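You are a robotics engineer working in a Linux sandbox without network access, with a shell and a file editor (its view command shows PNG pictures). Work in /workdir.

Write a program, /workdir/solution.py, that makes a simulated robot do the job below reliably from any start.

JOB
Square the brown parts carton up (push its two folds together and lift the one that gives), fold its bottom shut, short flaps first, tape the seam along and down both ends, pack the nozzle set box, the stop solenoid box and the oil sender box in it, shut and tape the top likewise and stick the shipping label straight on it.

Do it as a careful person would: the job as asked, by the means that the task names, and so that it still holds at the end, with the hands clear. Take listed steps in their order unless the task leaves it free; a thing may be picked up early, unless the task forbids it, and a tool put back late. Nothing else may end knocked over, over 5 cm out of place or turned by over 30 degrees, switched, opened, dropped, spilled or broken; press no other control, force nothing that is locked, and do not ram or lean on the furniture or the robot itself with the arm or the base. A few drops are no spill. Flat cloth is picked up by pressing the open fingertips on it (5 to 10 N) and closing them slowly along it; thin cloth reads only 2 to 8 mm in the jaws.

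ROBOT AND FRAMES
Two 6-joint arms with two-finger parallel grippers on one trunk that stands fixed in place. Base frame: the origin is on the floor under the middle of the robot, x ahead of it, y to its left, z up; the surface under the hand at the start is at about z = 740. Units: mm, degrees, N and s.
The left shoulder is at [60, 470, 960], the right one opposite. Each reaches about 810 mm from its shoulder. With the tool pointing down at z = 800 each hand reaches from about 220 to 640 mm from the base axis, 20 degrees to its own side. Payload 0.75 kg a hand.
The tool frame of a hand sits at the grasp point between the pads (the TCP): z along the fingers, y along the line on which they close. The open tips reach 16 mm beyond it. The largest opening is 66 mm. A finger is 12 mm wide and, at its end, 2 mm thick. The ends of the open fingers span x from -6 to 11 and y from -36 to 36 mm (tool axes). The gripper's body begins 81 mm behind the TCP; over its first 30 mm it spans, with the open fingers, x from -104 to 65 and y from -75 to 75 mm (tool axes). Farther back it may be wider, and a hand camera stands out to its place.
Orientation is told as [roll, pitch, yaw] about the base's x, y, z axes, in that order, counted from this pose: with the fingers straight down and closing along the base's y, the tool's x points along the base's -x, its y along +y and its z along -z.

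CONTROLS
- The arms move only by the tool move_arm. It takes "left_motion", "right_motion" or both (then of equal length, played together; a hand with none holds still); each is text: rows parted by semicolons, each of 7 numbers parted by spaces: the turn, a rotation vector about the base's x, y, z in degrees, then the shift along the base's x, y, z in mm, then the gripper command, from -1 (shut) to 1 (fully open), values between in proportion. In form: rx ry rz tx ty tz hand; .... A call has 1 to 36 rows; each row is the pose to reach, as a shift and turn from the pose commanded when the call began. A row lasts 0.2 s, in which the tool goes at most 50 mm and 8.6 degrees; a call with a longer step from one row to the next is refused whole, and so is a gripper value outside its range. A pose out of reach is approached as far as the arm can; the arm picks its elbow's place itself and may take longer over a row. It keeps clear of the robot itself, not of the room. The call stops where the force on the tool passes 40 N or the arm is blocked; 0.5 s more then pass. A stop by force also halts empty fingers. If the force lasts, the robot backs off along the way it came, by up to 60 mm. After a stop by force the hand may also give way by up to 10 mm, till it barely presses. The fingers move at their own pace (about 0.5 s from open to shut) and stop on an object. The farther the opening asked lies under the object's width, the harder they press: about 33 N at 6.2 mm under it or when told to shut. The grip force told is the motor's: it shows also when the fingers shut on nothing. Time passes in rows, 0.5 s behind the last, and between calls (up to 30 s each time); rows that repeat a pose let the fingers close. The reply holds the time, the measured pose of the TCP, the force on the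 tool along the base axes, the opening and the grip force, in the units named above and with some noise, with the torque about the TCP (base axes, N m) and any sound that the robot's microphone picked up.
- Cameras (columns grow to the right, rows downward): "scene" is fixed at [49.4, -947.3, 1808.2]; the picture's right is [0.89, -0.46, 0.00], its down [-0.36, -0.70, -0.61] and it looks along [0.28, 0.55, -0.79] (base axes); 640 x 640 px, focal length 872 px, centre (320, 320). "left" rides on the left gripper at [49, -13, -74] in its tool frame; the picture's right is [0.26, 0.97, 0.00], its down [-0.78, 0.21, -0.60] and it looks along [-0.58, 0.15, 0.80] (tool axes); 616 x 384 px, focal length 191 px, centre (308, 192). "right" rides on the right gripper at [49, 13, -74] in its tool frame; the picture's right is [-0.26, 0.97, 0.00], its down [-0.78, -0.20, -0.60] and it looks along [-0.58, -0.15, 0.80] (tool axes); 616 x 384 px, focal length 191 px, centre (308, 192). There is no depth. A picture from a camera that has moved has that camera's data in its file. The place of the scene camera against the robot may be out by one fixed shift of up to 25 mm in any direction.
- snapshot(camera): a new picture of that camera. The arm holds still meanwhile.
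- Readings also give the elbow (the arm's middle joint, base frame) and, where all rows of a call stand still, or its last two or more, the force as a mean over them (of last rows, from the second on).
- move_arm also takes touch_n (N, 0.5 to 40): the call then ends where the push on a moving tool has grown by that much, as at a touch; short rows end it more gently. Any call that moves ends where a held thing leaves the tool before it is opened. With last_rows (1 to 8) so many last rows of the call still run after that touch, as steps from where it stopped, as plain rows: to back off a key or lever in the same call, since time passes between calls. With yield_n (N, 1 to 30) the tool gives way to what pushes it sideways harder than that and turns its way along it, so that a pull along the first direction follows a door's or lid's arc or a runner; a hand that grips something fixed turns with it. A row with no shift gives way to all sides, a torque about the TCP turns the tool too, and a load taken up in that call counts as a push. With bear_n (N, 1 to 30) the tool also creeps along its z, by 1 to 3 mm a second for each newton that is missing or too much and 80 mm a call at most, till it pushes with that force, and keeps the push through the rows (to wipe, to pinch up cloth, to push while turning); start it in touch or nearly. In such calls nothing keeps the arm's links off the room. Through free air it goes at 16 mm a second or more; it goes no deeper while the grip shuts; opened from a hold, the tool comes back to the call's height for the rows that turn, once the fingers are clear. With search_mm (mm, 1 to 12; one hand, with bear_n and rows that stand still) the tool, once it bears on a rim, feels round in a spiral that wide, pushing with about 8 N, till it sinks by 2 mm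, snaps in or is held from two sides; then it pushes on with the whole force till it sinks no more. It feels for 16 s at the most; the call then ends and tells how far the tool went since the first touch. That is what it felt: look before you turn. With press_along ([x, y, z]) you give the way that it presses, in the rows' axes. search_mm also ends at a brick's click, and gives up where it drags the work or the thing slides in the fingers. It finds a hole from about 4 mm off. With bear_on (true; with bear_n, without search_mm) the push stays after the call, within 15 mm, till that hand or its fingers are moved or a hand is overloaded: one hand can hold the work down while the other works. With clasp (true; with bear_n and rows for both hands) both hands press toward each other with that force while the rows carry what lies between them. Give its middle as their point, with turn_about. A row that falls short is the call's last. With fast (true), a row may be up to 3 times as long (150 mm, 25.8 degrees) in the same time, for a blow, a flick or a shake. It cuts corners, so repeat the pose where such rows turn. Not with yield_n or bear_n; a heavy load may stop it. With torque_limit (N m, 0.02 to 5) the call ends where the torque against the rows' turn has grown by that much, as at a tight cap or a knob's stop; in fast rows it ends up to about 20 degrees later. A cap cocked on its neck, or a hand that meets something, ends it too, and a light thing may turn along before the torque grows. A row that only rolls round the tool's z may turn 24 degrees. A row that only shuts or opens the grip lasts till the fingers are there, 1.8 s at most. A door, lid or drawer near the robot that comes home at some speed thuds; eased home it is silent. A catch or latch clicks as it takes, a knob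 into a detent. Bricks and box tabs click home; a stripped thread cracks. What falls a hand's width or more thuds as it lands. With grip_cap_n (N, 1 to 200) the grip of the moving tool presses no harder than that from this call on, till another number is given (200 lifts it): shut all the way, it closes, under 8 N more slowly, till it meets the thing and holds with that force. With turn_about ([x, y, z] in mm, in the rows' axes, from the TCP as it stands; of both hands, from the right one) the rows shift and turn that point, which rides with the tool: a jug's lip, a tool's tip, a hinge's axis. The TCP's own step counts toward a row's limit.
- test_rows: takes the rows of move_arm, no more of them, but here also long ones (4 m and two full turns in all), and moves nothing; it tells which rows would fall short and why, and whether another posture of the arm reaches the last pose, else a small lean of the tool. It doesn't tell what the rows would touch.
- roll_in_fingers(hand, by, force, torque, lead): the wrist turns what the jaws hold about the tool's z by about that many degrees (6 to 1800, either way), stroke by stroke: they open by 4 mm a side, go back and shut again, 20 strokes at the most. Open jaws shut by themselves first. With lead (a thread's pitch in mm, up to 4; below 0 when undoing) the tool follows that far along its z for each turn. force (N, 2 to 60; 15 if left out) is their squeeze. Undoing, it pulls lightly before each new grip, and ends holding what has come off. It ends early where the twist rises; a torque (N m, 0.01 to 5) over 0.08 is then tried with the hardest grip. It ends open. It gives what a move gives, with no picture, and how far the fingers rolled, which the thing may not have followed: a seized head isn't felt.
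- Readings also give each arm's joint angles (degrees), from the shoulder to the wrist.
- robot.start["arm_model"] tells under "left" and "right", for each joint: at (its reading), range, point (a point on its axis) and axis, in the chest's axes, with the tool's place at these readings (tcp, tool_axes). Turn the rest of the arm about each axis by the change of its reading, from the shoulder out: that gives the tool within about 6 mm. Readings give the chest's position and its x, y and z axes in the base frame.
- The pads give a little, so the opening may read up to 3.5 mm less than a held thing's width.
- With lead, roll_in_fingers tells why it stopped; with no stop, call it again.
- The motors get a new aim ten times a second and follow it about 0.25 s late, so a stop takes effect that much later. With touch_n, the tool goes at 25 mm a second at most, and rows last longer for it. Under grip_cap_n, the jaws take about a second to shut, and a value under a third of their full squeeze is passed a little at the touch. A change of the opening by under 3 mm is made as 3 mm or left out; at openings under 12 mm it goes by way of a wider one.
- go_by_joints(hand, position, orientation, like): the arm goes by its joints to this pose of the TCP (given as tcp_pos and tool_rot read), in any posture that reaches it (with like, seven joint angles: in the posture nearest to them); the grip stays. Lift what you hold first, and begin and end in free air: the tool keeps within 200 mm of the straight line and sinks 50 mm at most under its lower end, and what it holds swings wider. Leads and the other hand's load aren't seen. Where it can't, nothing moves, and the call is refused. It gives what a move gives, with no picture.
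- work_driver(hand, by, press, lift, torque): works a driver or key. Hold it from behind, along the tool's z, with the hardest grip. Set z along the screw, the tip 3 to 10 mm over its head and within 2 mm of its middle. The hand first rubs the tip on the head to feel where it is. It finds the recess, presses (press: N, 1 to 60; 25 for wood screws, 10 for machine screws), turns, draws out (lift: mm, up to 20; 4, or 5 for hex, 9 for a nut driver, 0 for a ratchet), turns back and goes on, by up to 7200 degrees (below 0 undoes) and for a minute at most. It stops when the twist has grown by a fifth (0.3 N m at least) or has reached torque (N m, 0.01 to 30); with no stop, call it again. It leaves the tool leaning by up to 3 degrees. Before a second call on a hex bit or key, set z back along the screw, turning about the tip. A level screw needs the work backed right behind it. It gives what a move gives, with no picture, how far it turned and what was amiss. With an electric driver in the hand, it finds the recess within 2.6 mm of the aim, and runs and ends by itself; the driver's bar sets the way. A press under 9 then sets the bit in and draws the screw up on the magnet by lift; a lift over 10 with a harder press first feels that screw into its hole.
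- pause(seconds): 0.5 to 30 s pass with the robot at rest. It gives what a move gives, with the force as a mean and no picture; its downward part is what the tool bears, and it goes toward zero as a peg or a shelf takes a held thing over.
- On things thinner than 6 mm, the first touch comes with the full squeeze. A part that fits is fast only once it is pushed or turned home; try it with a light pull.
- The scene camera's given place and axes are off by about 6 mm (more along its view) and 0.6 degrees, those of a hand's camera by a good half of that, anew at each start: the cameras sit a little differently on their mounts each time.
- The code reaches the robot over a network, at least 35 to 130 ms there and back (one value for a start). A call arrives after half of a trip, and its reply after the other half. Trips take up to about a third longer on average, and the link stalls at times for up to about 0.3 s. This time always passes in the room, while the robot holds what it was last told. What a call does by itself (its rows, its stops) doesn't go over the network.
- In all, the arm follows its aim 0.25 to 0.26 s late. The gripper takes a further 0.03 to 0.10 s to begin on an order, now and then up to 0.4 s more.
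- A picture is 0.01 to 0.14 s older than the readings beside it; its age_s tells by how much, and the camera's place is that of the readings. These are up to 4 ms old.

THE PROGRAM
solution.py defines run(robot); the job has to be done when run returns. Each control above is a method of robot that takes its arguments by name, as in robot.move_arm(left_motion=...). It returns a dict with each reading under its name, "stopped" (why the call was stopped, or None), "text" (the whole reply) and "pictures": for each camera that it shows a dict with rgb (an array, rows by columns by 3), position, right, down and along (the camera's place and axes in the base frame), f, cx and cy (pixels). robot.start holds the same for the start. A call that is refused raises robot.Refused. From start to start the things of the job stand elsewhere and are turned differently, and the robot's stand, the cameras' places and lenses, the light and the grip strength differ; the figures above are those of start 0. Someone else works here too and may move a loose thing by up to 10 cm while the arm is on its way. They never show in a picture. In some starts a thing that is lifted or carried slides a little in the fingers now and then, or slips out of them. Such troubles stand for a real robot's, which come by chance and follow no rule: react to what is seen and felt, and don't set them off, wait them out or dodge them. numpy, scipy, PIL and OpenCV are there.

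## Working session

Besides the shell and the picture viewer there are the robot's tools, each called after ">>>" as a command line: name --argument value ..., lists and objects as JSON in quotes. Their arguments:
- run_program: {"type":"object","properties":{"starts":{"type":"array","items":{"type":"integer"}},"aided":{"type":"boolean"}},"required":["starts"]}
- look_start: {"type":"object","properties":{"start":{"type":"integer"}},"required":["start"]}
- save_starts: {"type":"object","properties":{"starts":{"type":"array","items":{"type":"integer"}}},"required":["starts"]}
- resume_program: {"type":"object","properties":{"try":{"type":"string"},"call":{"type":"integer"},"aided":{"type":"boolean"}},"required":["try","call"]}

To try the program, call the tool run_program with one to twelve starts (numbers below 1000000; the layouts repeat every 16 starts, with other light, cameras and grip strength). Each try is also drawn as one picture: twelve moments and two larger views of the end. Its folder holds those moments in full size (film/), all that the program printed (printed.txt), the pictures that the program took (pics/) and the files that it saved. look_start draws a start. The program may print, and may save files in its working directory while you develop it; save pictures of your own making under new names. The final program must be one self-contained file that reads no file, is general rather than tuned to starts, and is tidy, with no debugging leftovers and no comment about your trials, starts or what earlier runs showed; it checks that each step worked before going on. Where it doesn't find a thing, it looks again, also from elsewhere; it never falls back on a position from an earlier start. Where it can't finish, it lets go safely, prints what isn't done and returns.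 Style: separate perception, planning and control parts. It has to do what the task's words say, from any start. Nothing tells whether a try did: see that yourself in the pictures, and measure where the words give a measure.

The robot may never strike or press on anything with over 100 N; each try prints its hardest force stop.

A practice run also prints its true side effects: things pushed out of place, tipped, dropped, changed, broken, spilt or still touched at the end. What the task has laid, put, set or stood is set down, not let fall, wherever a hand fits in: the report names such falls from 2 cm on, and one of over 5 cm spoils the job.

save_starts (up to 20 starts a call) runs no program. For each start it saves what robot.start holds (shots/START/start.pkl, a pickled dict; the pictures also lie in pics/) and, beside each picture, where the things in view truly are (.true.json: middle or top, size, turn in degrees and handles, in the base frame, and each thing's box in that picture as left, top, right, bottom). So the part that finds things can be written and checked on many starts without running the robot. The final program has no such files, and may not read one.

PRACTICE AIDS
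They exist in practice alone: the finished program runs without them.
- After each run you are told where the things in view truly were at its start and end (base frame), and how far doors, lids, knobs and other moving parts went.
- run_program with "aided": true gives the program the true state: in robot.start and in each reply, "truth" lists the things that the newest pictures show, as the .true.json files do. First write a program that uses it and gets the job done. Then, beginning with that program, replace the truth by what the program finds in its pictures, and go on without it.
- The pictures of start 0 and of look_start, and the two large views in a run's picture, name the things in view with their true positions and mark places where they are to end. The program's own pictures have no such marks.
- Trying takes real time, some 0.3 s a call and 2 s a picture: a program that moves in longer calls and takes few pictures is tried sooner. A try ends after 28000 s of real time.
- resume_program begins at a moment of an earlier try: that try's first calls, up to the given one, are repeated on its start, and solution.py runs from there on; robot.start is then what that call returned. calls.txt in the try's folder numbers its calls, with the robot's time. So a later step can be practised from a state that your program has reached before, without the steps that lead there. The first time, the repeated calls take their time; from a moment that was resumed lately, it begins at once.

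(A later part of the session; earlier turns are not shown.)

```bash
cd /workdir; ls; wc -l src/*.py dev/*.py; cat src/geo.py src/things.py
```

```text
__pycache__
dev
pics
runs
shots
solution.py
src
start0
   173 src/ctl.py
   113 src/dev.py
   149 src/geo.py
   724 src/job.py
   448 src/plan.py
   490 src/see.py
   156 src/things.py
    93 dev/ctl0.py
     5 dev/e1.py
    21 dev/e2.py
     6 dev/e3.py
    46 dev/e4.py
     6 dev/e5.py
     5 dev/e6.py
    39 dev/e7.py
    33 dev/fake.py
    14 dev/gun0.py
    93 dev/kin.py
    10 dev/lastpics.py
    26 dev/layouts.py
    14 dev/lb.py
    30 dev/lib0.py
    15 dev/mont.py
    21 dev/rect.py
    53 dev/sq0.py
    19 dev/stubs.py
    13 dev/tp.py
    40 dev/vis.py
  2855 total
import collections
import functools
import itertools
import math
import re

import cv2
import numpy as np
from scipy.optimize import least_squares
from scipy.spatial.transform import Rotation

# ======================================================================================
# Geometry
# ======================================================================================

X, Y, Z = np.eye(3)
TOOL_DOWN = np.diag([-1.0, 1.0, -1.0])


def vec(*values):
    return np.array(values, float)


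def norm(v):
    return float(np.linalg.norm(v))


def unit(v):
    return np.asarray(v, float) / norm(v)


def sin(degrees):
    return math.sin(math.radians(degrees))


def cos(degrees):
    return math.cos(math.radians(degrees))


def heading(v):
    return math.degrees(math.atan2(v[1], v[0]))


def wrap(angle, period=360.0):
    return (angle + period / 2) % period - period / 2


def from_rotvec(w):
    return cv2.Rodrigues(np.radians(w))[0]


def rotvec(R):
    return Rotation.from_matrix(R).as_rotvec(degrees=True)


def turn(axis, degrees):
    return from_rotvec(unit(axis) * degrees)


def from_rpy(rpy):
    return Rotation.from_euler("xyz", rpy, degrees=True).as_matrix() @ TOOL_DOWN


def tool_axes(fingers, closing):
    """The tool's orientation with its z along `fingers` and its y as near as can be to `closing`."""
    z = unit(fingers)
    y = unit(closing - np.dot(closing, z) * z)
    return np.column_stack([np.cross(y, z), y, z])


class Frame:
    """A level frame: an origin and a heading."""

    def __init__(self, origin, yaw):
        self.origin, self.yaw = np.array(origin, float), yaw
        self.R = turn(Z, yaw)
        self.x, self.y = self.R[:, 0], self.R[:, 1]

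    def at(self, x, y, z=0.0):
        return self.origin + self.R @ vec(x, y, z)

    def place(self, points):
        return self.origin + points @ self.R.T

    def local(self, points):
        return (points - self.origin) @ self.R


# ======================================================================================
# Arm model (poses are those of the point between the fingertips)
# ======================================================================================

HANDS = ("left", "right")
SHOULDER = {"left": vec(60, 470, 960), "right": vec(60, -470, 960)}
MIRROR = {"left": -1, "right": 1}
UPPER_ARM, FOREARM, ELBOW_BEND = 305.9, 300.0, 11.31
TIP = 16.0
WRIST_TO_TIP = 199.8 + TIP
JOINT_RANGE = np.array([[-175, 175], [-104, 70], [2, 178], [-175, 175], [-105, 126], [-175, 175]], float)
FULL_OPENING = 66.0


def reach_left(hand, p, R):
    """How much farther the wrist could go from the shoulder."""
    return UPPER_ARM + FOREARM - norm(p - WRIST_TO_TIP * R[:, 2] - SHOULDER[hand])


def inverse_kinematics(hand, p, R, flipped=False):
    def corner(a, b, opposite):
        return math.acos(max(-1.0, min(1.0, (a * a + b * b - opposite * opposite) / (2 * a * b))))

    w = p - WRIST_TO_TIP * R[:, 2] - SHOULDER[hand]
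    q1 = math.atan2(w[1], w[0])
    bend = math.radians(ELBOW_BEND)
    q2 = math.atan2(math.hypot(w[0], w[1]), w[2]) - corner(UPPER_ARM, norm(w), FOREARM) - bend
    q3 = math.pi - corner(UPPER_ARM, FOREARM, norm(w)) + bend
    M = (turn(Z, math.degrees(q1)) @ turn(Y, math.degrees(q2 + q3))).T @ R
    s, m = -1 if flipped else 1, MIRROR[hand]
    q4 = math.atan2(s * M[1, 2], s * M[0, 2])
    q5 = s * math.acos(max(-1.0, min(1.0, M[2, 2])))
    q6 = math.atan2(s * M[2, 1], -s * M[2, 0])
    return np.degrees([m * q1, q2, q3, m * q4, q5, m * q6])


def easy_joints(hand, p, R):
    """Of the wrist's two ways to a pose, the one in which the forearm is twisted less."""
    q = inverse_kinematics(hand, p, R)
    return inverse_kinematics(hand, p, R, True) if abs(q[3]) > 125 and q[4] < 45 else q


def nearest_joints(hand, p, R, near):
    options = [near + wrap(inverse_kinematics(hand, p, R, flipped) - near) for flipped in (False, True)]
    return min(options, key=lambda q: np.abs(q - near).sum())


def forward_kinematics(hand, q):
    m = MIRROR[hand]
    R = turn(Z, m * q[0]) @ turn(Y, q[1])
    elbow = SHOULDER[hand] + R @ vec(sin(ELBOW_BEND), 0, cos(ELBOW_BEND)) * UPPER_ARM
    R = R @ turn(Y, q[2])
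    wrist = elbow + R[:, 2] * FOREARM
    R = R @ turn(Z, m * q[3]) @ turn(Y, q[4]) @ turn(Z, m * q[5])
    return wrist + R[:, 2] * WRIST_TO_TIP, R


def joint_give(q):
    """Per joint: how far it sags off its command, and how far friction lets it trail (degrees)."""
    lever = abs(UPPER_ARM * sin(q[1] + ELBOW_BEND) + FOREARM * sin(q[1] + q[2])) / 400
    return vec(0, 1.15 * lever, 0.4, 0, -0.13, 0), vec(0.22, 0.35 + 0.7 * lever, 0.55, 0.25, 0.3, 0.27)


# ======================================================================================
# Shapes. A solid is convex and given by its corners; a model maps parameters to (colour, solid) pairs.
# ======================================================================================

TABLE = 740.0
HALF_LENGTH, HALF_WIDTH, HALF_HEIGHT, HALF_CARD, FLAP = 102.0, 71.75, 50.5, 1.75, 71.5
UPRIGHT_TOP = TABLE + 2 * (HALF_HEIGHT + HALF_CARD)
UPTURNED_TOP = UPRIGHT_TOP + FLAP - HALF_CARD
CARTON, GUN, LABEL = "carton", "tape gun", "label"
BOXES = {"nozzle set box": ("yellow", 105, 40, 32), "stop solenoid box": ("green", 85, 50, 45),
         "oil sender box": ("orange", 60, 40, 40)}
GUN_LEVEL, GUN_ROLLER, GUN_ROLL, GUN_GRIP = 769.0, vec(141.5, -52, 0), vec(37, 7, 0), vec(-40, -17.5, 0)
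LABEL_LEVEL, LABEL_HALF_LENGTH, LABEL_HALF_WIDTH = 815.0, 50.0, 31.0


def block(xs, ys, zs):
    return np.array([(x, y, z) for x in xs for y in ys for z in zs], float)


def rod(a, b, radius, sides=8):
    axis = unit(b - a)
    across = unit(np.cross(axis, X if abs(axis[0]) < 0.8 else Y))
    angles = np.linspace(0, 2 * np.pi, sides, endpoint=False)[:, None]
    ring = radius * (np.cos(angles) * across + np.sin(angles) * np.cross(axis, across))
    return np.vstack([a + ring, b + ring])


def placed(solid, origin, R):
    return origin + solid @ R.T


def on_table(parts, x, y, yaw, z=0.0):
    R = turn(Z, yaw)
    return [(colour, placed(solid, vec(x, y, z), R)) for colour, solid in parts]


def filled(solids):
    """Points spread through convex solids."""
    clouds = []
    for solid in solids:
        a, b = np.triu_indices(len(solid), 1)
        clouds += [solid] + [solid[a] + share * (solid[b] - solid[a]) for share in (0.25, 0.5, 0.75)]
    points = np.vstack(clouds)
    return points[np.unique(np.round(points / 8), axis=0, return_index=True)[1]]


def finger_wedges(opening):
    """The pointed ends of the fingers, in the tool's axes from the point between the fingertips."""
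    wedge = np.vstack([block((-2.3, 8.4), (0, 2), (-0.4,)), block((-11.4, 26.7), (0, 19.3), (-70,))]) + Y * opening / 2
    return [wedge, wedge * (1, -1, 1)]


def finger_solids(opening):
    finger = np.vstack([block((-5, 11), (-1, 4), (1,)), block((-14, 23), (-1, 28), (-48,)),
                        block((-18, 26), (-1, 42), (-80,))]) + Y * opening / 2
    return [finger, finger * (1, -1, 1)]


HAND_BODY = [block((-35, 25), (-75, 75), (-135, -97)), block((0, 70), (-28, 28), (-150, -92)),
             block((-122, -30), (-25, 25), (-170, -118)), rod(vec(0, 0, -130), vec(0, 0, -230), 42)]


def arm_solids(hand, p, R, opening):
    q = inverse_kinematics(hand, p, R)
    swivel = turn(Z, MIRROR[hand] * q[0]) @ turn(Y, q[1])
    elbow = SHOULDER[hand] + swivel @ vec(sin(ELBOW_BEND), 0, cos(ELBOW_BEND)) * UPPER_ARM
    links = [rod(SHOULDER[hand] - 130 * Z, SHOULDER[hand] + 30 * Z, 75), rod(SHOULDER[hand], elbow, 50),
             rod(elbow - 45 * swivel[:, 1], elbow + 45 * swivel[:, 1], 65), rod(elbow, p - WRIST_TO_TIP * R[:, 2], 45)]
    return links + [placed(solid, p, R) for solid in HAND_BODY + finger_solids(opening)]


def box_model(name):
    colour, length, width, height = BOXES[name]
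    parts = [(colour, block((-length / 2, length / 2), (-width / 2, width / 2), (0, height)))]
    return lambda v: on_table(parts, *v, TABLE)


GUN_PARTS = [("blue", block((-153, -23), (-30, -5), (-15, 15))),
             ("card", rod(GUN_ROLL - 24 * Z, GUN_ROLL + 24 * Z, 54.5, 20)),
             ("card", np.array([(x, y, z) for x, y in ((85, 31), (84, 30), (130, -57)) for z in (-24, 24)], float))]

GUN_PLATE = np.array([(x, y, z) for x, y in ((-39, -34), (142, -52), (147, -45), (70, 26), (-39, 22)) for z in (-29, -26)], float)


def gun_model(v):
    return on_table(GUN_PARTS, *v, GUN_LEVEL)


def gun_in_hand(slip):
    """The gun's origin and axes in the tool's frame. It hangs with its handle against the camera's stalk."""
    axes = from_rotvec(slip[3:]) @ (turn(Y, -38) @ TOOL_DOWN).T
    return slip[:3] - axes @ GUN_GRIP - TIP * Z, axes


def held_gun_model(slip):
    return [(colour, placed(solid, *gun_in_hand(slip))) for colour, solid in GUN_PARTS + [(None, GUN_PLATE)]]


LABEL_SHEET = block((-LABEL_HALF_LENGTH, LABEL_HALF_LENGTH), (-LABEL_HALF_WIDTH, LABEL_HALF_WIDTH), (0,))
FEEDER = block((-27, 93), (-59, 59), (TABLE - LABEL_LEVEL, 0))


def label_model(level):
    """From the label's middle; x points away from its free end."""
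    return lambda v: on_table([("white", LABEL_SHEET)], *v, level)


FLAT_SOLIDS = [block((-99, 241), (-50, 50), (1, 9)), block((-97, 39), (-118.5, 118.5), (5, 9)),
               block((43, 239), (-122, 122), (8, 11)), block((-97, 99), (-122, 122), (0, 3.5))]


def flat_carton(v):
    """From the middle of the wall that lies underneath; x runs from the fold that stays to the one that lifts."""
    return on_table([("card", solid) for solid in FLAT_SOLIDS], *v, TABLE)


def carton_solids(upper, lower, corner=90.0):
    """Walls and flaps about the carton's middle, z along the tube. Flaps go by their side: +x, -x, +y, -y."""
    slant = vec(cos(corner), sin(corner), 0)
    sides = [(X * HALF_LENGTH, slant, HALF_WIDTH, HALF_HEIGHT - 3.5), (slant * HALF_WIDTH, -X, HALF_LENGTH, HALF_HEIGHT)]
    solids = []
    for i, (middle, along, half, crease) in enumerate(sides):
        for j, sign in enumerate((1, -1)):
            outward = sign * np.cross(along, Z)
            wall = block((-half, half), (-HALF_CARD, HALF_CARD), (-crease, crease))
            solids.append(placed(wall, sign * middle, np.column_stack([along, outward, Z])))
            for up, angle in ((Z, upper[2 * i + j]), (-Z, lower[2 * i + j])):
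                flap = block((3 - half, half - 3), (-HALF_CARD, HALF_CARD), (0, FLAP))
                axes = [along, outward * cos(angle) + up * sin(angle), up * cos(angle) - outward * sin(angle)]
                solids.append(placed(flap, sign * middle + up * crease, np.column_stack(axes)))
    return solids


OPEN, SHUT = (0, 0, 0, 0), (90, 90, 90, 90)


def lying_carton(v):
    """Placed like the flat carton, and opened to the angle v[3]."""
    middle = vec(HALF_WIDTH * cos(v[3]), 0, HALF_CARD + HALF_WIDTH * sin(v[3]))
    solids = [placed(solid, middle, turn(X, 90)) for solid in carton_solids(OPEN, OPEN, v[3])]
    return on_table([("card", solid) for solid in solids], *v[:3], TABLE)


def standing_carton(top):
    """Parameters: the place, the heading of the long side and the angles of the four upper flaps."""
    lower = SHUT if top == UPRIGHT_TOP else OPEN
    return lambda v: on_table([("card", solid) for solid in carton_solids(v[3:7], lower)], *v[:3],
                              top - HALF_HEIGHT - HALF_CARD)


def tipped_carton(v):
    """On an end wall, with the shut bottom towards its x."""
    solids = [solid @ turn(Y, -90).T for solid in carton_solids(OPEN, SHUT)]
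    return on_table([("card", solid) for solid in solids], *v, TABLE + HALF_LENGTH + HALF_CARD)
```

```bash
cd /workdir; cat src/job.py
```

```text
# ======================================================================================
# The job: getting about and looking, which every step needs
# ======================================================================================

CLEAR_LEVEL = 960.0


class Unfinished(Exception):
    """The job can't go on."""


def attempts(failure, count=3):
    """Counts the tries at a step, which leaves the loop once it is seen to have worked."""
    yield from range(count)
    raise Unfinished(failure)


class Worker:
    """The robot, and what it knows of the bench."""

    def __init__(self, robot):
        self.rig = Rig(robot)
        self.left, self.right = self.rig.left, self.rig.right
        self.eyes, self.poses, self.doubted = None, {}, set()
        self.taping_place = self.packing_place = self.gun_home = None
        self.tube = self.tipped = self.standing = self.top = None
        self.put_down = None

    @property
    def mouth(self):
        return on_bench(self.standing, self.top)

    def room(self, but):
        """What a hand that goes for this thing has to keep clear of."""
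        if self.standing is None:
            return room_of(self.poses, *(name for name in self.poses if name != but))
        others = (name for name in self.poses if name not in (but, CARTON))
        return room_of(self.poses, *others) + [standing_obstacle(self.standing)]

    def both(self, pose_of, frame, *steps, **options):
        """Both hands go through poses that mirror each other."""
        self.rig.move(**{hand: [pose_of(frame, hand, *step) for step in steps] for hand in HANDS}, **options)

    def rise(self, *hands):
        low = {hand: raised(hand, self.rig.arms[hand].goal, CLEAR_LEVEL) for hand in hands
               if self.rig.arms[hand].goal[0][2] < CLEAR_LEVEL - 5}
        if low:
            self.rig.move(free=True, **low)

    def hop(self, **poses):
        """Up, across and down to the given poses. A hand that is not named goes to its rest; None keeps it still."""
        poses = {hand: pose for hand, pose in {**REST, **poses}.items() if pose is not None}
        moving = {hand: pose for hand, pose in poses.items()
                  if steps_needed(self.rig.arms[hand].goal, pose, 8, 3) > 1 or pose is not REST[hand]}
        for _ in range(2):
            self.rise(*moving)
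            if not moving or self.rig.travel(**{hand: raised(hand, pose, CLEAR_LEVEL) for hand, pose in moving.items()}):
                break
        low = {hand: pose for hand, pose in moving.items() if pose[0][2] < CLEAR_LEVEL}
        if low:
            self.rig.move(free=True, **low)

    def check_grip(self, hand, width):
        if not -7 < self.rig.arms[hand].width - width < 5:
            raise Mishap(f"the {hand} hand doesn't hold what it should")

    def lower(self, *hands):
        """Lowers a load till it touches down."""
        self.rig.move(step=5, touch_n=10, **{hand: lifted(self.rig.arms[hand].goal, -130) for hand in hands})

    def let_go(self):
        """Puts down what is held, opens the hands and draws them back along the fingers."""
        put_down, self.put_down = self.put_down, None
        with contextlib.suppress(Mishap):
            if put_down and not self.rig.lost:
                put_down()
        for hand, arm in self.rig.arms.items():
            with contextlib.suppress(Mishap):
                if arm.p[2] < CLEAR_LEVEL + 60:
                    self.rig.move(dwell=2, grip_cap_n=200, **{hand: (None, None, min(FULL_OPENING, arm.width + 16))})
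                    back = within_reach(hand, arm.p - 110 * arm.R[:, 2] + 10 * Z, arm.R)
                    self.rig.move(step=20, free=True, **{hand: (back, arm.R)})

    @contextlib.contextmanager
    def careful(self):
        """After a mishap the hands let go safely, so that the step can look and try again."""
        self.rig.lost = False
        try:
            yield
        except Mishap:
            self.let_go()
        self.put_down = None

    def pictures(self, *cameras):
        return [self.eyes.picture(shot) for shot in self.rig.shoot(*cameras)]

    def look(self, target, finder):
        """Looks at a place from more and more sides till the finder gives something."""
        pictures = []
        for variant in range(3):
            self.hop(**side_views(vec(*target), variant))
            pictures += self.pictures(*HANDS, "scene")
            found = finder(pictures)
            if found is not None:
                return found
        return None

    def overview(self, variant):
        shots = []
        for i, poses in enumerate(survey_poses(variant)):
            self.hop(**poses)
            shots += self.rig.shoot(*HANDS, *["scene"] * (i % 4 == 0))
        return shots

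    def locate(self, name):
        """Finds a thing on the table near where it was last seen, else anywhere."""
        last = self.poses[name]
        pose = self.look((*last[:2], TABLE), lambda pictures: FINDERS[name](pictures, around(last, 180)))
        for variant in attempts(f"the {name} is nowhere to be seen"):
            if pose is None:
                pose = FINDERS[name]([self.eyes.picture(shot) for shot in self.overview(variant)])
            if pose is not None:
                self.poses[name] = pose
                return pose

    def glance(self, name, *hands):
        """The thing's pose as seen from where the hands hover; None unless it has hardly changed."""
        last = self.poses[name]
        pose = sure(Fit(MODELS[name], last, (8, 8, 5), self.pictures(*hands, "scene")))
        return pose if pose is not None and near(pose, last, 15, 12) else None

    def confirm(self, name, *hands):
        """Makes sure that nobody has moved a thing. One that had to be looked for just now is taken to be there."""
        pose = self.glance(name, *hands)
        if pose is None and name not in self.doubted:
            self.doubted.add(name)
            raise Mishap(f"the {name} has been moved")
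        self.doubted.discard(name)
        return self.poses[name] if pose is None else pose

    def sees_standing(self, top, guesses):
        found = self.look((*guesses[0][:2], top - 50), lambda pictures: find_standing_carton(pictures, top, guesses))
        if found is not None:
            self.top, self.standing = top, found
        return found is not None

    def see_carton(self, place=None, flaps=None):
        """Finds the standing carton, which may have gone to a place, and each flap to an angle. Gives their angles."""
        places = [self.standing[:3]] + [place] * (place is not None)
        angles = zip(self.standing[3:].clip(None, 90), self.standing[3:].clip(None, 90) if flaps is None else flaps)
        guesses = [vec(*where, *some) for where in places for some in product(*map(set, angles))]
        if not self.sees_standing(self.top, guesses):
            raise Unfinished("the carton isn't standing where it should")
        return self.standing[3:]


def survey(worker):
    """Finds everything, calibrates the arms and cameras on it, and chooses where to work."""
    for variant in range(3):
        shots = worker.overview(variant)
        eyes = worker.eyes = Eyes(shots)
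        eyes.calibrate(shots, [(flat_carton, spot_flat_carton([eyes.picture(shot) for shot in shots]))])
        pictures = [eyes.picture(shot) for shot in shots]
        found = {name: finder(pictures) for name, finder in FINDERS.items()}
        found = {name: pose for name, pose in found.items() if pose is not None}
        if CARTON in found:
            fit = eyes.calibrate(shots, [(MODELS[name], pose) for name, pose in found.items()])
            worker.poses.update(zip(found, fit.values.reshape(-1, 3)))
            if len(worker.poses) == len(FINDERS) and fit.agreement > 0.75:
                for hand, arm in worker.rig.arms.items():
                    arm.correct(eyes.offsets[hand])
                worker.taping_place, worker.packing_place = taping_place(worker.poses), packing_place(worker.poses)
                return
    raise Unfinished("not all things are seen clearly")


# ======================================================================================
# The job: handling boxes
# ======================================================================================

def take_box(worker, name, hold):
    hand, rig = hold.hand, worker.rig
    worker.hop(**{hand: raised(hand, box_grip(name, worker.poses[name], hold, 85), 0)})
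    pose = worker.poses[name] = worker.confirm(name, hand)
    rig.settle(**{hand: box_grip(name, pose, hold, 35)})
    rig.move(step=12, **{hand: box_grip(name, pose, hold)})
    if norm(rig.arms[hand].lag()) > 9:
        raise Mishap(f"a finger has landed on the {name}")
    rig.move(dwell=3, **{hand: (None, None, 0)})
    worker.check_grip(hand, BOXES[name][2])
    worker.put_down = functools.partial(return_box, worker, name, hold)


def set_box_down(worker, name, spot, hold):
    hand, level, move = hold.hand, hold._replace(roll=0), worker.rig.move
    move(step=15, **{hand: box_grip(name, spot, level, lift=10, opening=0)})
    move(step=5, **{hand: box_grip(name, spot, level, lift=-4, opening=0)})
    move(dwell=2, **{hand: box_grip(name, spot, level, lift=-1)})
    worker.poses[name], worker.put_down = spot, None
    move(step=20, free=True, **{hand: raised(hand, box_grip(name, spot, level, 85), 0)})


def return_box(worker, name, hold):
    worker.hop(**{hold.hand: box_grip(name, worker.poses[name], hold._replace(roll=0), lift=40, opening=0)})
    set_box_down(worker, name, worker.poses[name], hold)


def move_box(worker, name, spot_cost):
    """Carries a box to the spot on the table that costs least."""
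    for _ in attempts(f"the {name} can't be moved", 5):
        room = worker.room(name)
        hold, spot = plan_carry(name, worker.poses, room, spot_cost)
        with worker.careful():
            take_box(worker, name, hold)
            worker.rig.move(step=25, free=True, **{hold.hand: carrying_way(name, worker.poses[name], spot, hold, room)})
            worker.check_grip(hold.hand, BOXES[name][2])
            set_box_down(worker, name, spot, hold)
            if worker.glance(name, hold.hand) is not None:
                return
        if near(worker.locate(name), spot, 15, 180):
            return


def clear_space(worker, space):
    for name in BOXES:
        if obstacles_of(name, worker.poses[name])[0].distance(space) < 10:
            move_box(worker, name, parking_cost(name, space))


# ======================================================================================
# The job: squaring the carton up
# ======================================================================================

def slide_flat_carton(worker):
    """Makes room, and slides the flat carton to where both hands can get at its folds."""
    rig, arm, place = worker.rig, worker.right, squaring_place(worker.poses)
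    for attempt in attempts("the flat carton doesn't slide to its place", 7):
        start, tolerance = worker.poses[CARTON], 8 * 1.25 ** attempt
        clear_space(worker, np.vstack([squaring_space(start, place), work_space(worker.taping_place, worker.packing_place)]))
        if near(start, place, tolerance, tolerance / 2.5):
            return
        with worker.careful():
            worker.hop(right=lifted(flat_presser(on_bench(start)), 130))
            start = worker.confirm(CARTON, "right")
            way = [flat_presser(on_bench(pose)) for pose in (start, *flat_way(start, place, 6))]
            rig.move(right=lifted(way[0], 12))
            depth = rig.press("right", way[0], -Z, 5)
            rig.move(right=[lifted(pose, -depth) for pose in way], step=15, swing=4, dwell=2)
            rig.move(right=(arm.goal[0] + 0.8 * arm.lag() * (1, 1, 0), None), step=5, dwell=1)
            rig.move(right=(arm.p + 15 * Z, arm.R), step=10, free=True)
            worker.poses[CARTON] = place
        worker.locate(CARTON)


def crack_open(worker, carton, height):
    """Pushes the folds together and lifts the one that gives. It only gives to a push right on the creases."""
    move, poses = worker.rig.move, dict(left=fold_stop(carton, -110, 0), right=fold_lifter(carton, 0, -12, 0))
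    worker.hop(**{hand: lifted(pose, 70) for hand, pose in poses.items()})
    worker.confirm(CARTON, *HANDS)
    move(free=True, **{hand: lifted(pose, 10) for hand, pose in poses.items()})
    move(step=4, dwell=1, **{hand: lifted(pose, -5) for hand, pose in poses.items()})
    low, level = (worker.rig.arms[hand].p[2] - pose[0][2] for hand, pose in poses.items())
    level += height
    move(left=fold_stop(carton, -110, low + 1), right=fold_lifter(carton, 0, -10, level), free=True)
    worker.rig.settle(1.0, right=fold_lifter(carton, 0, -4, level))
    move(left=[fold_stop(carton, -93, low), fold_stop(carton, -93, low - 6)], step=4)
    move(right=[fold_lifter(carton, *step, level) for step in ((2, 4), (9, 11), (15, 15), (23, 10), (36, -1))], step=4)
    if -worker.right.lag() @ carton.x > 10 or worker.right.force @ carton.x > 14:
        move(right=[fold_lifter(carton, angle, -2, level) for angle in (25, 12, 2)], step=8)
        raise Mishap("the fold doesn't give")


def take_fold(worker, carton, angle):
    """Brings the hands to the folds of a carton that is partly open."""
    worker.hop(left=fold_stop(carton, -115, 70), right=fold_lifter(carton, angle, -25, 40))
    worker.rig.move(left=[fold_stop(carton, -112, 10), fold_stop(carton, -100, 0)],
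                    right=[fold_lifter(carton, angle, -18, -3), fold_lifter(carton, angle, 0, -3)], step=8)


def overbend(worker, carton, angle):
    """Leans the opening carton well past square, since card springs back."""
    move = worker.rig.move
    move(right=[fold_lifter(carton, a, -1, 3) for a in np.linspace(angle, 92, 7)[1:]], step=8)
    move(right=[fold_lifter(carton, 92, -1, 1, 3), top_presser(carton, 92, 7)], swing=3, dwell=1)
    move(left=[fold_stop(carton, -114, 25), fold_stop(carton, -170, CLEAR_LEVEL - TABLE)], free=True)
    move(right=[top_presser(carton, a, 7) for a in (100, 112, 124, 132, 137)], step=8, dwell=15)
    move(right=[top_presser(carton, *step) for step in ((128, 3), (114, 0), (102, -6), (96, -50))], step=8, free=True)


def see_tube(worker, *places):
    """Finds the carton as it lies on the table, however far it is open."""
    guesses = [vec(*place[:3], angle) for place in places for angle in (3, 30, 60, 90)]
    worker.tube = worker.look((*places[0][:2], TABLE + 70), lambda pictures: find_tube(pictures, guesses))
    if worker.tube is None:
        worker.tube = vec(*worker.locate(CARTON), 0)
    worker.poses[CARTON] = worker.tube[:3]


def square_carton(worker):
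    for attempt in attempts("the carton doesn't open", 9):
        angle = 0 if worker.tube is None else worker.tube[3]
        if angle < 12:
            slide_flat_carton(worker)
        carton = on_bench(worker.poses[CARTON])
        with worker.careful():
            if angle < 12:
                crack_open(worker, carton, FOLD_LEVEL + (0, 1.5, -1.5)[attempt % 3])
< truncated lines 310-406 >
            worker.both(end_folder, mouth, (10, 40, 60), (28, 30, 60), (38, 10, 60), (38, -28, 60), step=8)
            worker.both(end_folder, mouth, pinch, step=5, dwell=10, grip_cap_n=15)
            worker.both(end_folder, goal, pinch, step=6, swing=2, dwell=15 if gap else 5)
            worker.both(end_folder, goal, (34, -28, 60), dwell=2, grip_cap_n=200)
            worker.both(end_folder, goal, (34, 20, 60), (34, 90, 60), step=20, free=True)
        flaps = worker.see_carton(worker.taping_place, (90, 90, *worker.standing[5:]))
        if min(flaps[:2]) > 55 and near(worker.standing, worker.taping_place, 12 + 6 * attempt, 5 + 2 * attempt):
            return


FOLDING_WAY = (12, 46), (24, 41), (35, 26), (42, 11), (45, -4)
LIFTING_WAY = (-88, 2, 35), (-58, 6, 35), (-45, 34, 30), (-20, 46)


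def fold_sides_together(worker):
    mouth = worker.mouth
    worker.hop(**{hand: side_folder(mouth, hand, -25, 92) for hand in HANDS})
    worker.both(side_folder, mouth, (-25, 46), step=15, free=True)
    worker.both(side_folder, mouth, *FOLDING_WAY, step=7, dwell=10)


def fold_sides_singly(worker):
    """The right hand keeps both short flaps down till the first long one lies over them."""
    move = worker.rig.move
    left, right = (functools.partial(side_folder, worker.mouth, hand) for hand in HANDS)
    worker.hop(left=left(-90, 60, 35), right=right(42, 100, 22, FULL_OPENING))
    move(left=left(*LIFTING_WAY[0]), right=right(42, -16, 22, FULL_OPENING), step=12)
    move(left=[left(*step) for step in LIFTING_WAY[1:] + FOLDING_WAY], step=8)
    move(right=[right(42, 60), right(-90, 60, 35), right(*LIFTING_WAY[0])], step=25, free=True)
    move(right=[right(*step) for step in LIFTING_WAY[1:] + FOLDING_WAY], step=8, dwell=10)


def fold_sides(worker):
    """Creases the long flaps over the short ones. They spring halfway back, and are held down for the tape."""
    for attempt in attempts("the long flaps don't fold"):
        with worker.careful():
            (fold_sides_singly if attempt or worker.top == UPRIGHT_TOP else fold_sides_together)(worker)
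            worker.both(side_folder, worker.mouth, (40, 20), (25, 60), (0, 90), step=20, free=True)
        if min(worker.see_carton(flaps=(90, 90, 45, 45))[2:]) > 22:
            return


def spread_sides(worker):
    """Bends the long flaps outwards, to make room for a hand."""
    for _ in attempts("the long flaps don't stay open"):
        both = functools.partial(worker.both, side_folder, worker.mouth)
        with worker.careful():
            worker.hop(**{hand: side_folder(worker.mouth, hand, 18, 100) for hand in HANDS})
            both((18, 52), step=15, free=True)
            both((-10, 50), (-35, 37), (-48, 12), (-48, -3), (-44, -20), step=8, dwell=10)
            both((-40, 15), (-25, 55), (-15, 110), step=20, free=True)
        if max(worker.see_carton(flaps=(0, 0, -60, -60))[2:]) < -45:
            return


# ======================================================================================
# The job: taping
# ======================================================================================

def take_gun(worker):
    """Picks the gun up by its handle and sees how it sits in the hand."""
    move, arm = worker.rig.move, worker.right
    worker.hop(right=gun_grip(worker.poses[GUN], 130))
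    pose = worker.poses[GUN] = worker.confirm(GUN, "right")
    if worker.gun_home is None:
        worker.gun_home = pose
    worker.rig.settle(right=gun_grip(pose, 45))
    move(right=gun_grip(pose), step=10, free=True)
    move(right=(None, None, 0), dwell=5)
    worker.check_grip("right", GUN_HANDLE_WIDTH)
    worker.put_down = functools.partial(put_gun_back, worker, HeldGun(np.zeros(6)))
    move(right=(arm.p + 150 * Z, None), step=15, free=True)
    pictures = []
    for poses in gun_showings(worker.mouth):
        worker.check_grip("right", GUN_HANDLE_WIDTH)
        worker.hop(**poses)
        pictures += [picture.relative_to(arm.p, arm.R) for picture in worker.pictures("left", "scene")]
    slip = find_held_gun(pictures)
    if slip is None:
        raise Mishap("the gun isn't seen in the hand")
    gun = HeldGun(slip)
    worker.put_down = functools.partial(put_gun_back, worker, gun)
    if norm(slip[:3]) > 25 or norm(slip[3:]) > 12:
        raise Mishap("the gun sits badly in the hand")
    return gun


def roll(worker, gun, *steps, **options):
    worker.rig.move(right=[gun.rolling(worker.mouth, *step) for step in steps], **{"step": 5, "swing": 4, **options})
    worker.check_grip("right", GUN_HANDLE_WIDTH)


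def tape_far_half(worker, gun):
    """Up the far wall and along the seam, towards the left hand, which holds both flaps shut."""
    mouth, rig = worker.mouth, worker.rig
    rig.travel(left=seam_holder(mouth, -30, 85))
    rig.move(left=seam_holder(mouth, -30, 50), free=True)
    rig.move(left=seam_holder(mouth, -30, 5), step=8)
    rig.press("left", seam_holder(mouth, -30, 0), -Z, 14)
    roll(worker, gun, (140, 40, 10), (130, -TAPE_TAIL, 10), step=25, free=True)
    wall = 110 - rig.press("right", gun.rolling(mouth, 110, -TAPE_TAIL, 10), -mouth.x, 17, 28)
    roll(worker, gun, (wall, -15, 10), (100, 5, 10), (100, 22, 5), (94, 20, 0), (92, -3, 0), (25, -3, 0))


def tape_near_half(worker, gun):
    """With the left hand beside the tape: on along the seam and down the near wall, where a tilt cuts the tape."""
    mouth, rig = worker.mouth, worker.rig
    rig.move(left=[seam_holder(mouth, -35, 15), seam_holder(mouth, -70, 70)], step=15, free=True)
    rig.move(left=[edge_holder(mouth, 150, 70), edge_holder(mouth, 100, 50), edge_holder(mouth, 45, 30)], free=True)
    rig.press("left", edge_holder(mouth, 45, 0), -Z, 10)
    over = gun.through_straight_wrist(mouth, 25, 25)
    rig.move(right=[gun.rolling(mouth, 25, 25, 0), over[0]], step=20, swing=5, free=True)
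    rig.move(right=over[1:], step=45, swing=8.1, free=True)
    roll(worker, gun, (32, 22, -55), step=20, free=True)
    roll(worker, gun, (32, -8, -50), (15, -8, -50), (-5, -16, -50), (-30, -20, -50), (-85, -20, -50))
    roll(worker, gun, (-125, -10, -50), (-130, -14, -56))
    wall = rig.press("right", gun.rolling(mouth, -112, -14, -56), mouth.x, 14, 26) - 112
    roll(worker, gun, (wall, -TAPE_TAIL, -56), (wall, -TAPE_TAIL, -42), (wall - 2, -TAPE_TAIL - 2, -32),
         (-135, -TAPE_TAIL - 4, -24), swing=3)
    roll(worker, gun, (-145, 70, -30), step=20, free=True)
    rig.move(left=edge_holder(mouth, 75, 60), step=20, free=True)


def put_gun_back(worker, gun):
    mouth, move, arm = worker.mouth, worker.rig.move, worker.right
    worker.check_grip("right", GUN_HANDLE_WIDTH)
    worker.hop(right=None)
    low = 70 - mouth.local(arm.p + arm.R @ gun.roller)[2]
    if low > 10:
        move(right=lifted(arm.goal, low), step=20, free=True)
    if arm.joints[4] < 0:
        over = gun.through_straight_wrist(mouth, -20, 80)
        move(right=over[-1], step=30, swing=5, free=True)
        move(right=over[-2::-1], step=45, swing=8.1, free=True)
        move(right=gun.rolling(mouth, -20, 80, 0), free=True)
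    worker.hop(right=gun.lying(worker.gun_home, 25))
    worker.check_grip("right", GUN_HANDLE_WIDTH)
    move(right=gun.lying(worker.gun_home, -5), step=5)
    move(right=(None, None, 50), dwell=3)
    worker.poses[GUN], worker.put_down = worker.gun_home, None
    move(right=(arm.p + 15 * Z, None), step=10)
    move(right=(arm.p + 130 * Z, None), free=True)


def is_taped(worker):
    pictures = []
    for poses in tape_views(worker.mouth):
        worker.hop(**poses)
        pictures += worker.pictures(*HANDS)
        if tape_is_whole(pictures, worker.mouth):
            return True
    return False


def tape_seam(worker):
    """Tapes till the tape is seen to be whole, and leaves the gun where it lay."""
    taped = False
    if worker.gun_home is not None and not near(worker.locate(GUN), worker.gun_home, 30, 20):
        worker.gun_home = None
    for _ in attempts("the tape doesn't cover the seam and both ends", 5):
        with worker.careful():
            gun = take_gun(worker)
            if not taped:
                tape_far_half(worker, gun)
                tape_near_half(worker, gun)
            put_gun_back(worker, gun)
        if not taped:
            taped = min(worker.see_carton(flaps=SHUT)[2:]) > 65 and is_taped(worker)
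        pose = worker.locate(GUN)
        if taped and near(pose, worker.gun_home, 30, 20):
            return


# ======================================================================================
# The job: packing
# ======================================================================================

def lower_into_carton(worker, name, hold):
    move, width = worker.rig.move, BOXES[name][2]
    inside = functools.partial(in_carton, name, worker.mouth, hold)
    move(left=box_grip(name, worker.poses[name], hold, lift=40, opening=0), step=15, free=True)
    worker.check_grip("left", width)
    worker.hop(left=inside(190))
    worker.rig.settle(left=inside(150))
    worker.check_grip("left", width)
    if not move(left=inside(15), step=5, touch_n=16) and worker.left.p[2] > inside(30)[0][2]:
        raise Mishap(f"the {name} meets something on its way in")
    move(left=inside(-4), step=5, dwell=1)
    move(left=inside(-2, width + 10), dwell=2)
    worker.put_down = None
    move(left=[inside(40, width + 10), inside(190, width + 10)], step=20, free=True)


def is_packed(worker, name):
    """Looks into the carton, and for the box elsewhere if it isn't seen there."""
    worker.see_carton()
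    worker.hop(left=inside_view(worker.mouth))
    if shows_through(worker.pictures("left", "scene"), worker.mouth, BOXES[name][0]):
        return True
    return (np.abs(worker.mouth.local(vec(*worker.locate(name)[:2], 0))[:2]) < (HALF_LENGTH, HALF_WIDTH)).all()


def pack(name, worker):
    worker.locate(name)
    for _ in attempts(f"the {name} doesn't get into the carton", 5):
        room = worker.room(name)
        if packing_hold(name, worker.poses[name], room)[1] > 25:
            move_box(worker, name, lambda spot: 3 * packing_hold(name, spot, room)[1])
        hold, _ = packing_hold(name, worker.poses[name], room)
        with worker.careful():
            take_box(worker, name, hold)
            lower_into_carton(worker, name, hold)
        if is_packed(worker, name):
            del worker.poses[name]
            return


# ======================================================================================
# The job: the label
# ======================================================================================

def take_label(worker, hold):
    """Pinches the label's free corner and lifts it straight off the feeder."""
    rig = worker.rig
    worker.hop(left=label_grip(worker.poses[LABEL], LABEL_LEVEL + 20, hold, 60, 30), right=label_view(worker.poses[LABEL]))
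    grip = functools.partial(label_grip, worker.confirm(LABEL, "right"), hold=hold)
    rig.settle(left=grip(LABEL_LEVEL, back=30, opening=30))
    rig.move(left=grip(LABEL_LEVEL, opening=30), step=8, free=True)
    rig.settle(left=grip(LABEL_LEVEL, opening=30))
    rig.move(left=(None, None, 0), dwell=4)
    rig.move(left=grip(LABEL_LEVEL + 30), step=3, free=True)
    rig.move(left=grip(LABEL_LEVEL + 110), step=15, free=True)


def aim_label(worker, hold):
    """Holds the label over its place. Gives the pose to aim at for it to land there, however it sits in the fingers."""
    mouth, place = worker.mouth, label_place(worker.mouth)
    hover, pictures = label_grip(place, worker.top + 45, hold), []
    for view in held_label_views(mouth):
        worker.hop(left=None if pictures else hover, right=view)
        worker.rig.settle(left=hover)
        pictures += worker.pictures("right", "scene")
        seen = find_held_label(pictures, place, worker.top + 45, hold.tilt)
        if seen is not None:
            return corrected(place, seen)
    raise Mishap("the label isn't in the hand")


def press_label(worker, along, opening):
    worker.rig.move(right=label_presser(worker.mouth, along, 10, opening), free=True)
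    worker.rig.press("right", label_presser(worker.mouth, along, 0, opening), -Z, 6)


def lay_label(worker, aim, hold):
    """The right hand sticks the far half down, so that the left one can slip out from under the near corner."""
    rig, mouth = worker.rig, worker.mouth
    level = worker.top + label_rest(hold)
    rig.settle(left=label_grip(aim, worker.top + 38, hold))
    rig.move(left=label_grip(aim, level, hold), step=3, dwell=1)
    rig.travel(right=label_presser(mouth, 28, 70, 26))
    press_label(worker, 28, 26)
    rig.move(left=label_grip(aim, level + 3, hold, 0, 10), dwell=3)
    rig.move(left=label_grip(aim, level, hold, 50, 10), step=4)
    worker.hop(right=None)
    for along in (18, 6, -6, -18):
        rig.move(right=lifted(worker.right.goal, 18), step=10, free=True)
        press_label(worker, along, 48)
    rig.move(right=lifted(worker.right.goal, 40), step=10, free=True)


def stick_label(worker):
    for _ in attempts("the label doesn't get on to the carton", 4):
        hold = label_hold(worker.locate(LABEL))
        with worker.careful():
            take_label(worker, hold)
            lay_label(worker, aim_label(worker, hold), hold)
        worker.see_carton()
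        place = label_place(worker.mouth)
        seen = worker.look((*place[:2], worker.top), lambda pictures: find_stuck_label(pictures, place, worker.top))
        if seen is not None:
            if not near(seen, place, 25, 6):
                raise Unfinished("the label has gone on crooked")
            return


# ======================================================================================
# The job, step by step
# ======================================================================================

STEPS = [("find the things", survey),
         ("square the carton up", square_carton),
         ("stand it bottom up", stand_upturned),
         ("fold the bottom's short flaps", fold_ends),
         ("fold the bottom's long flaps", fold_sides),
         ("tape the bottom", tape_seam),
         ("tip the carton over", tip_over),
         ("stand it upright", stand_upright),
         ("open its top", spread_sides),
         *((f"pack the {name}", functools.partial(pack, name)) for name in BOXES),
         ("fold the top's short flaps", fold_ends),
         ("fold the top's long flaps", fold_sides),
         ("tape the top", tape_seam),
         ("stick the label on", stick_label)]


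def run(robot):
    worker = Worker(robot)
    for index, (_, step) in enumerate(STEPS):
        try:
            step(worker)
        except Exception as trouble:
            worker.let_go()
            print(f"Stopped: {trouble}. Not done: " + "; ".join(title for title, _ in STEPS[index:]) + ".")
            break
    else:
        print("The carton is packed, taped and labelled.")
    with contextlib.suppress(Mishap):
        worker.hop()
```

```bash
cd /workdir; sed -n 305,410p src/job.py
```

```text
            slide_flat_carton(worker)
        carton = on_bench(worker.poses[CARTON])
        with worker.careful():
            if angle < 12:
                crack_open(worker, carton, FOLD_LEVEL + (0, 1.5, -1.5)[attempt % 3])
            else:
                take_fold(worker, carton, angle)
            overbend(worker, carton, 36 if angle < 12 else angle)
        see_tube(worker, worker.poses[CARTON])
        if worker.tube[3] > 85:
            return


# ======================================================================================
# The job: turning the carton
# ======================================================================================

def stand_upturned(worker):
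    """Takes the lying carton by its upper wall and stands it on its top flaps."""
    move, goal = worker.rig.move, worker.taping_place
    for _ in attempts("the carton doesn't stand bottom up"):
        tube = on_bench(worker.tube)
        with worker.careful():
            worker.hop(right=tube_grip(tube, -25, 80, 38))
            move(right=[tube_grip(tube, -20, 15, 28), tube_grip(tube, -8, 5, 24)], free=True)
            move(right=[tube_grip(tube, 50, -6, 22), tube_grip(tube, 80, -3, 12), tube_grip(tube, 82)], step=15, free=True)
            worker.rig.settle(right=tube_grip(tube, 82))
            move(right=(None, None, 0), dwell=4)
            worker.put_down = functools.partial(worker.lower, "right")
            move(right=upturning_way(tube, goal), step=22, swing=6, free=True)
            move(right=wall_grip(goal, -6), step=5, dwell=1)
            move(right=wall_grip(goal, -2, 36), dwell=2)
            worker.put_down = None
            move(right=wall_grip(goal, 110, 36), step=25, free=True)
        if worker.sees_standing(UPTURNED_TOP, [vec(*goal, *OPEN)]):
            return
        see_tube(worker, worker.tube)


def see_tipped(worker, guess):
    worker.tipped = worker.look((*guess[:2], TABLE + 100), lambda pictures: find_tipped_carton(pictures, guess))
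    return worker.tipped is not None


def tip_over(worker):
    """Clasps the carton by its sides and turns it on to an end, with its open top towards the robot."""
    for _ in attempts("the carton doesn't tip over"):
        bench = on_bench(worker.standing)
        both = functools.partial(worker.both, clasper, bench)
        with worker.careful():
            worker.hop(**{hand: clasper(bench, hand, -35, 230, 105, 0) for hand in HANDS})
            both((-35, 140, 92, 0), free=True)
            worker.rig.settle(**{hand: clasper(bench, hand, -35, 140, 86, 0) for hand in HANDS})
            both((-35, 140, 69, 0), step=4)
            worker.put_down = functools.partial(worker.lower, *HANDS)
            both((-35, 165, 69, 0), step=10)
            both(*((-35 + 50 * k, 165 + 55 * sin(180 * k) - 5 * k, 69, 90 * k) for k in np.linspace(0, 1, 13)[1:]), swing=8)
            both((15, 134, 69, 90), step=4)
            worker.put_down = None
            both((15, 136, 92, 90), step=8, free=True)
            both((15, 300, 120, 90), free=True)
        if see_tipped(worker, vec(*bench.at(-3, 0)[:2], bench.yaw)):
            return
        worker.see_carton()


def stand_upright(worker):
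    """Takes the tipped carton by its upper wall and stands it on its bottom."""
    move, goal = worker.rig.move, worker.packing_place
    for _ in attempts("the carton doesn't stand on its bottom"):
        bench = on_bench(worker.tipped)
        with worker.careful():
            worker.hop(right=end_grip(bench, -40, 55, 30, 50))
            move(right=end_grip(bench, -22, 0, 10, 50), free=True)
            move(right=[end_grip(bench, 20, 0, 5, 50), end_grip(bench, 70, 0, 0, 50)], step=15, free=True)
            worker.rig.settle(right=end_grip(bench, 82, 0, 0, 50))
            move(right=(None, None, 0), dwell=4)
            worker.put_down = functools.partial(worker.lower, "right")
            move(right=righting_way(bench, goal), step=20, swing=5, free=True)
            move(right=upright_grip(goal, -3), step=5, dwell=1)
            move(right=upright_grip(goal, -1, 32), dwell=2)
            worker.put_down = None
            move(right=upright_grip(goal, 125, 32), step=25, free=True)
        if worker.sees_standing(UPRIGHT_TOP, [vec(*goal, *OPEN)]):
            return
        if not see_tipped(worker, worker.tipped):
            raise Unfinished("the carton has fallen over")


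# ======================================================================================
# The job: folding the flaps
# ======================================================================================

def fold_ends(worker):
    """Pushes both short flaps in and creases them against their walls; by those, draws the carton to its place."""
    gap = 29 if worker.top == UPRIGHT_TOP else 0
    pinch = 3 + 0.9 * gap, -30, gap
    for attempt in attempts("the short flaps don't stay folded", 4):
        mouth, goal = worker.mouth, on_bench(worker.taping_place, worker.top)
        with worker.careful():
            worker.hop(**{hand: end_folder(mouth, hand, -16, 88, 6) for hand in HANDS})
            worker.both(end_folder, mouth, (-16, 45, 6), step=15, free=True)
            worker.both(end_folder, mouth, (10, 40, 60), (28, 30, 60), (38, 10, 60), (38, -28, 60), step=8)
            worker.both(end_folder, mouth, pinch, step=5, dwell=10, grip_cap_n=15)
            worker.both(end_folder, goal, pinch, step=6, swing=2, dwell=15 if gap else 5)
            worker.both(end_folder, goal, (34, -28, 60), dwell=2, grip_cap_n=200)
```

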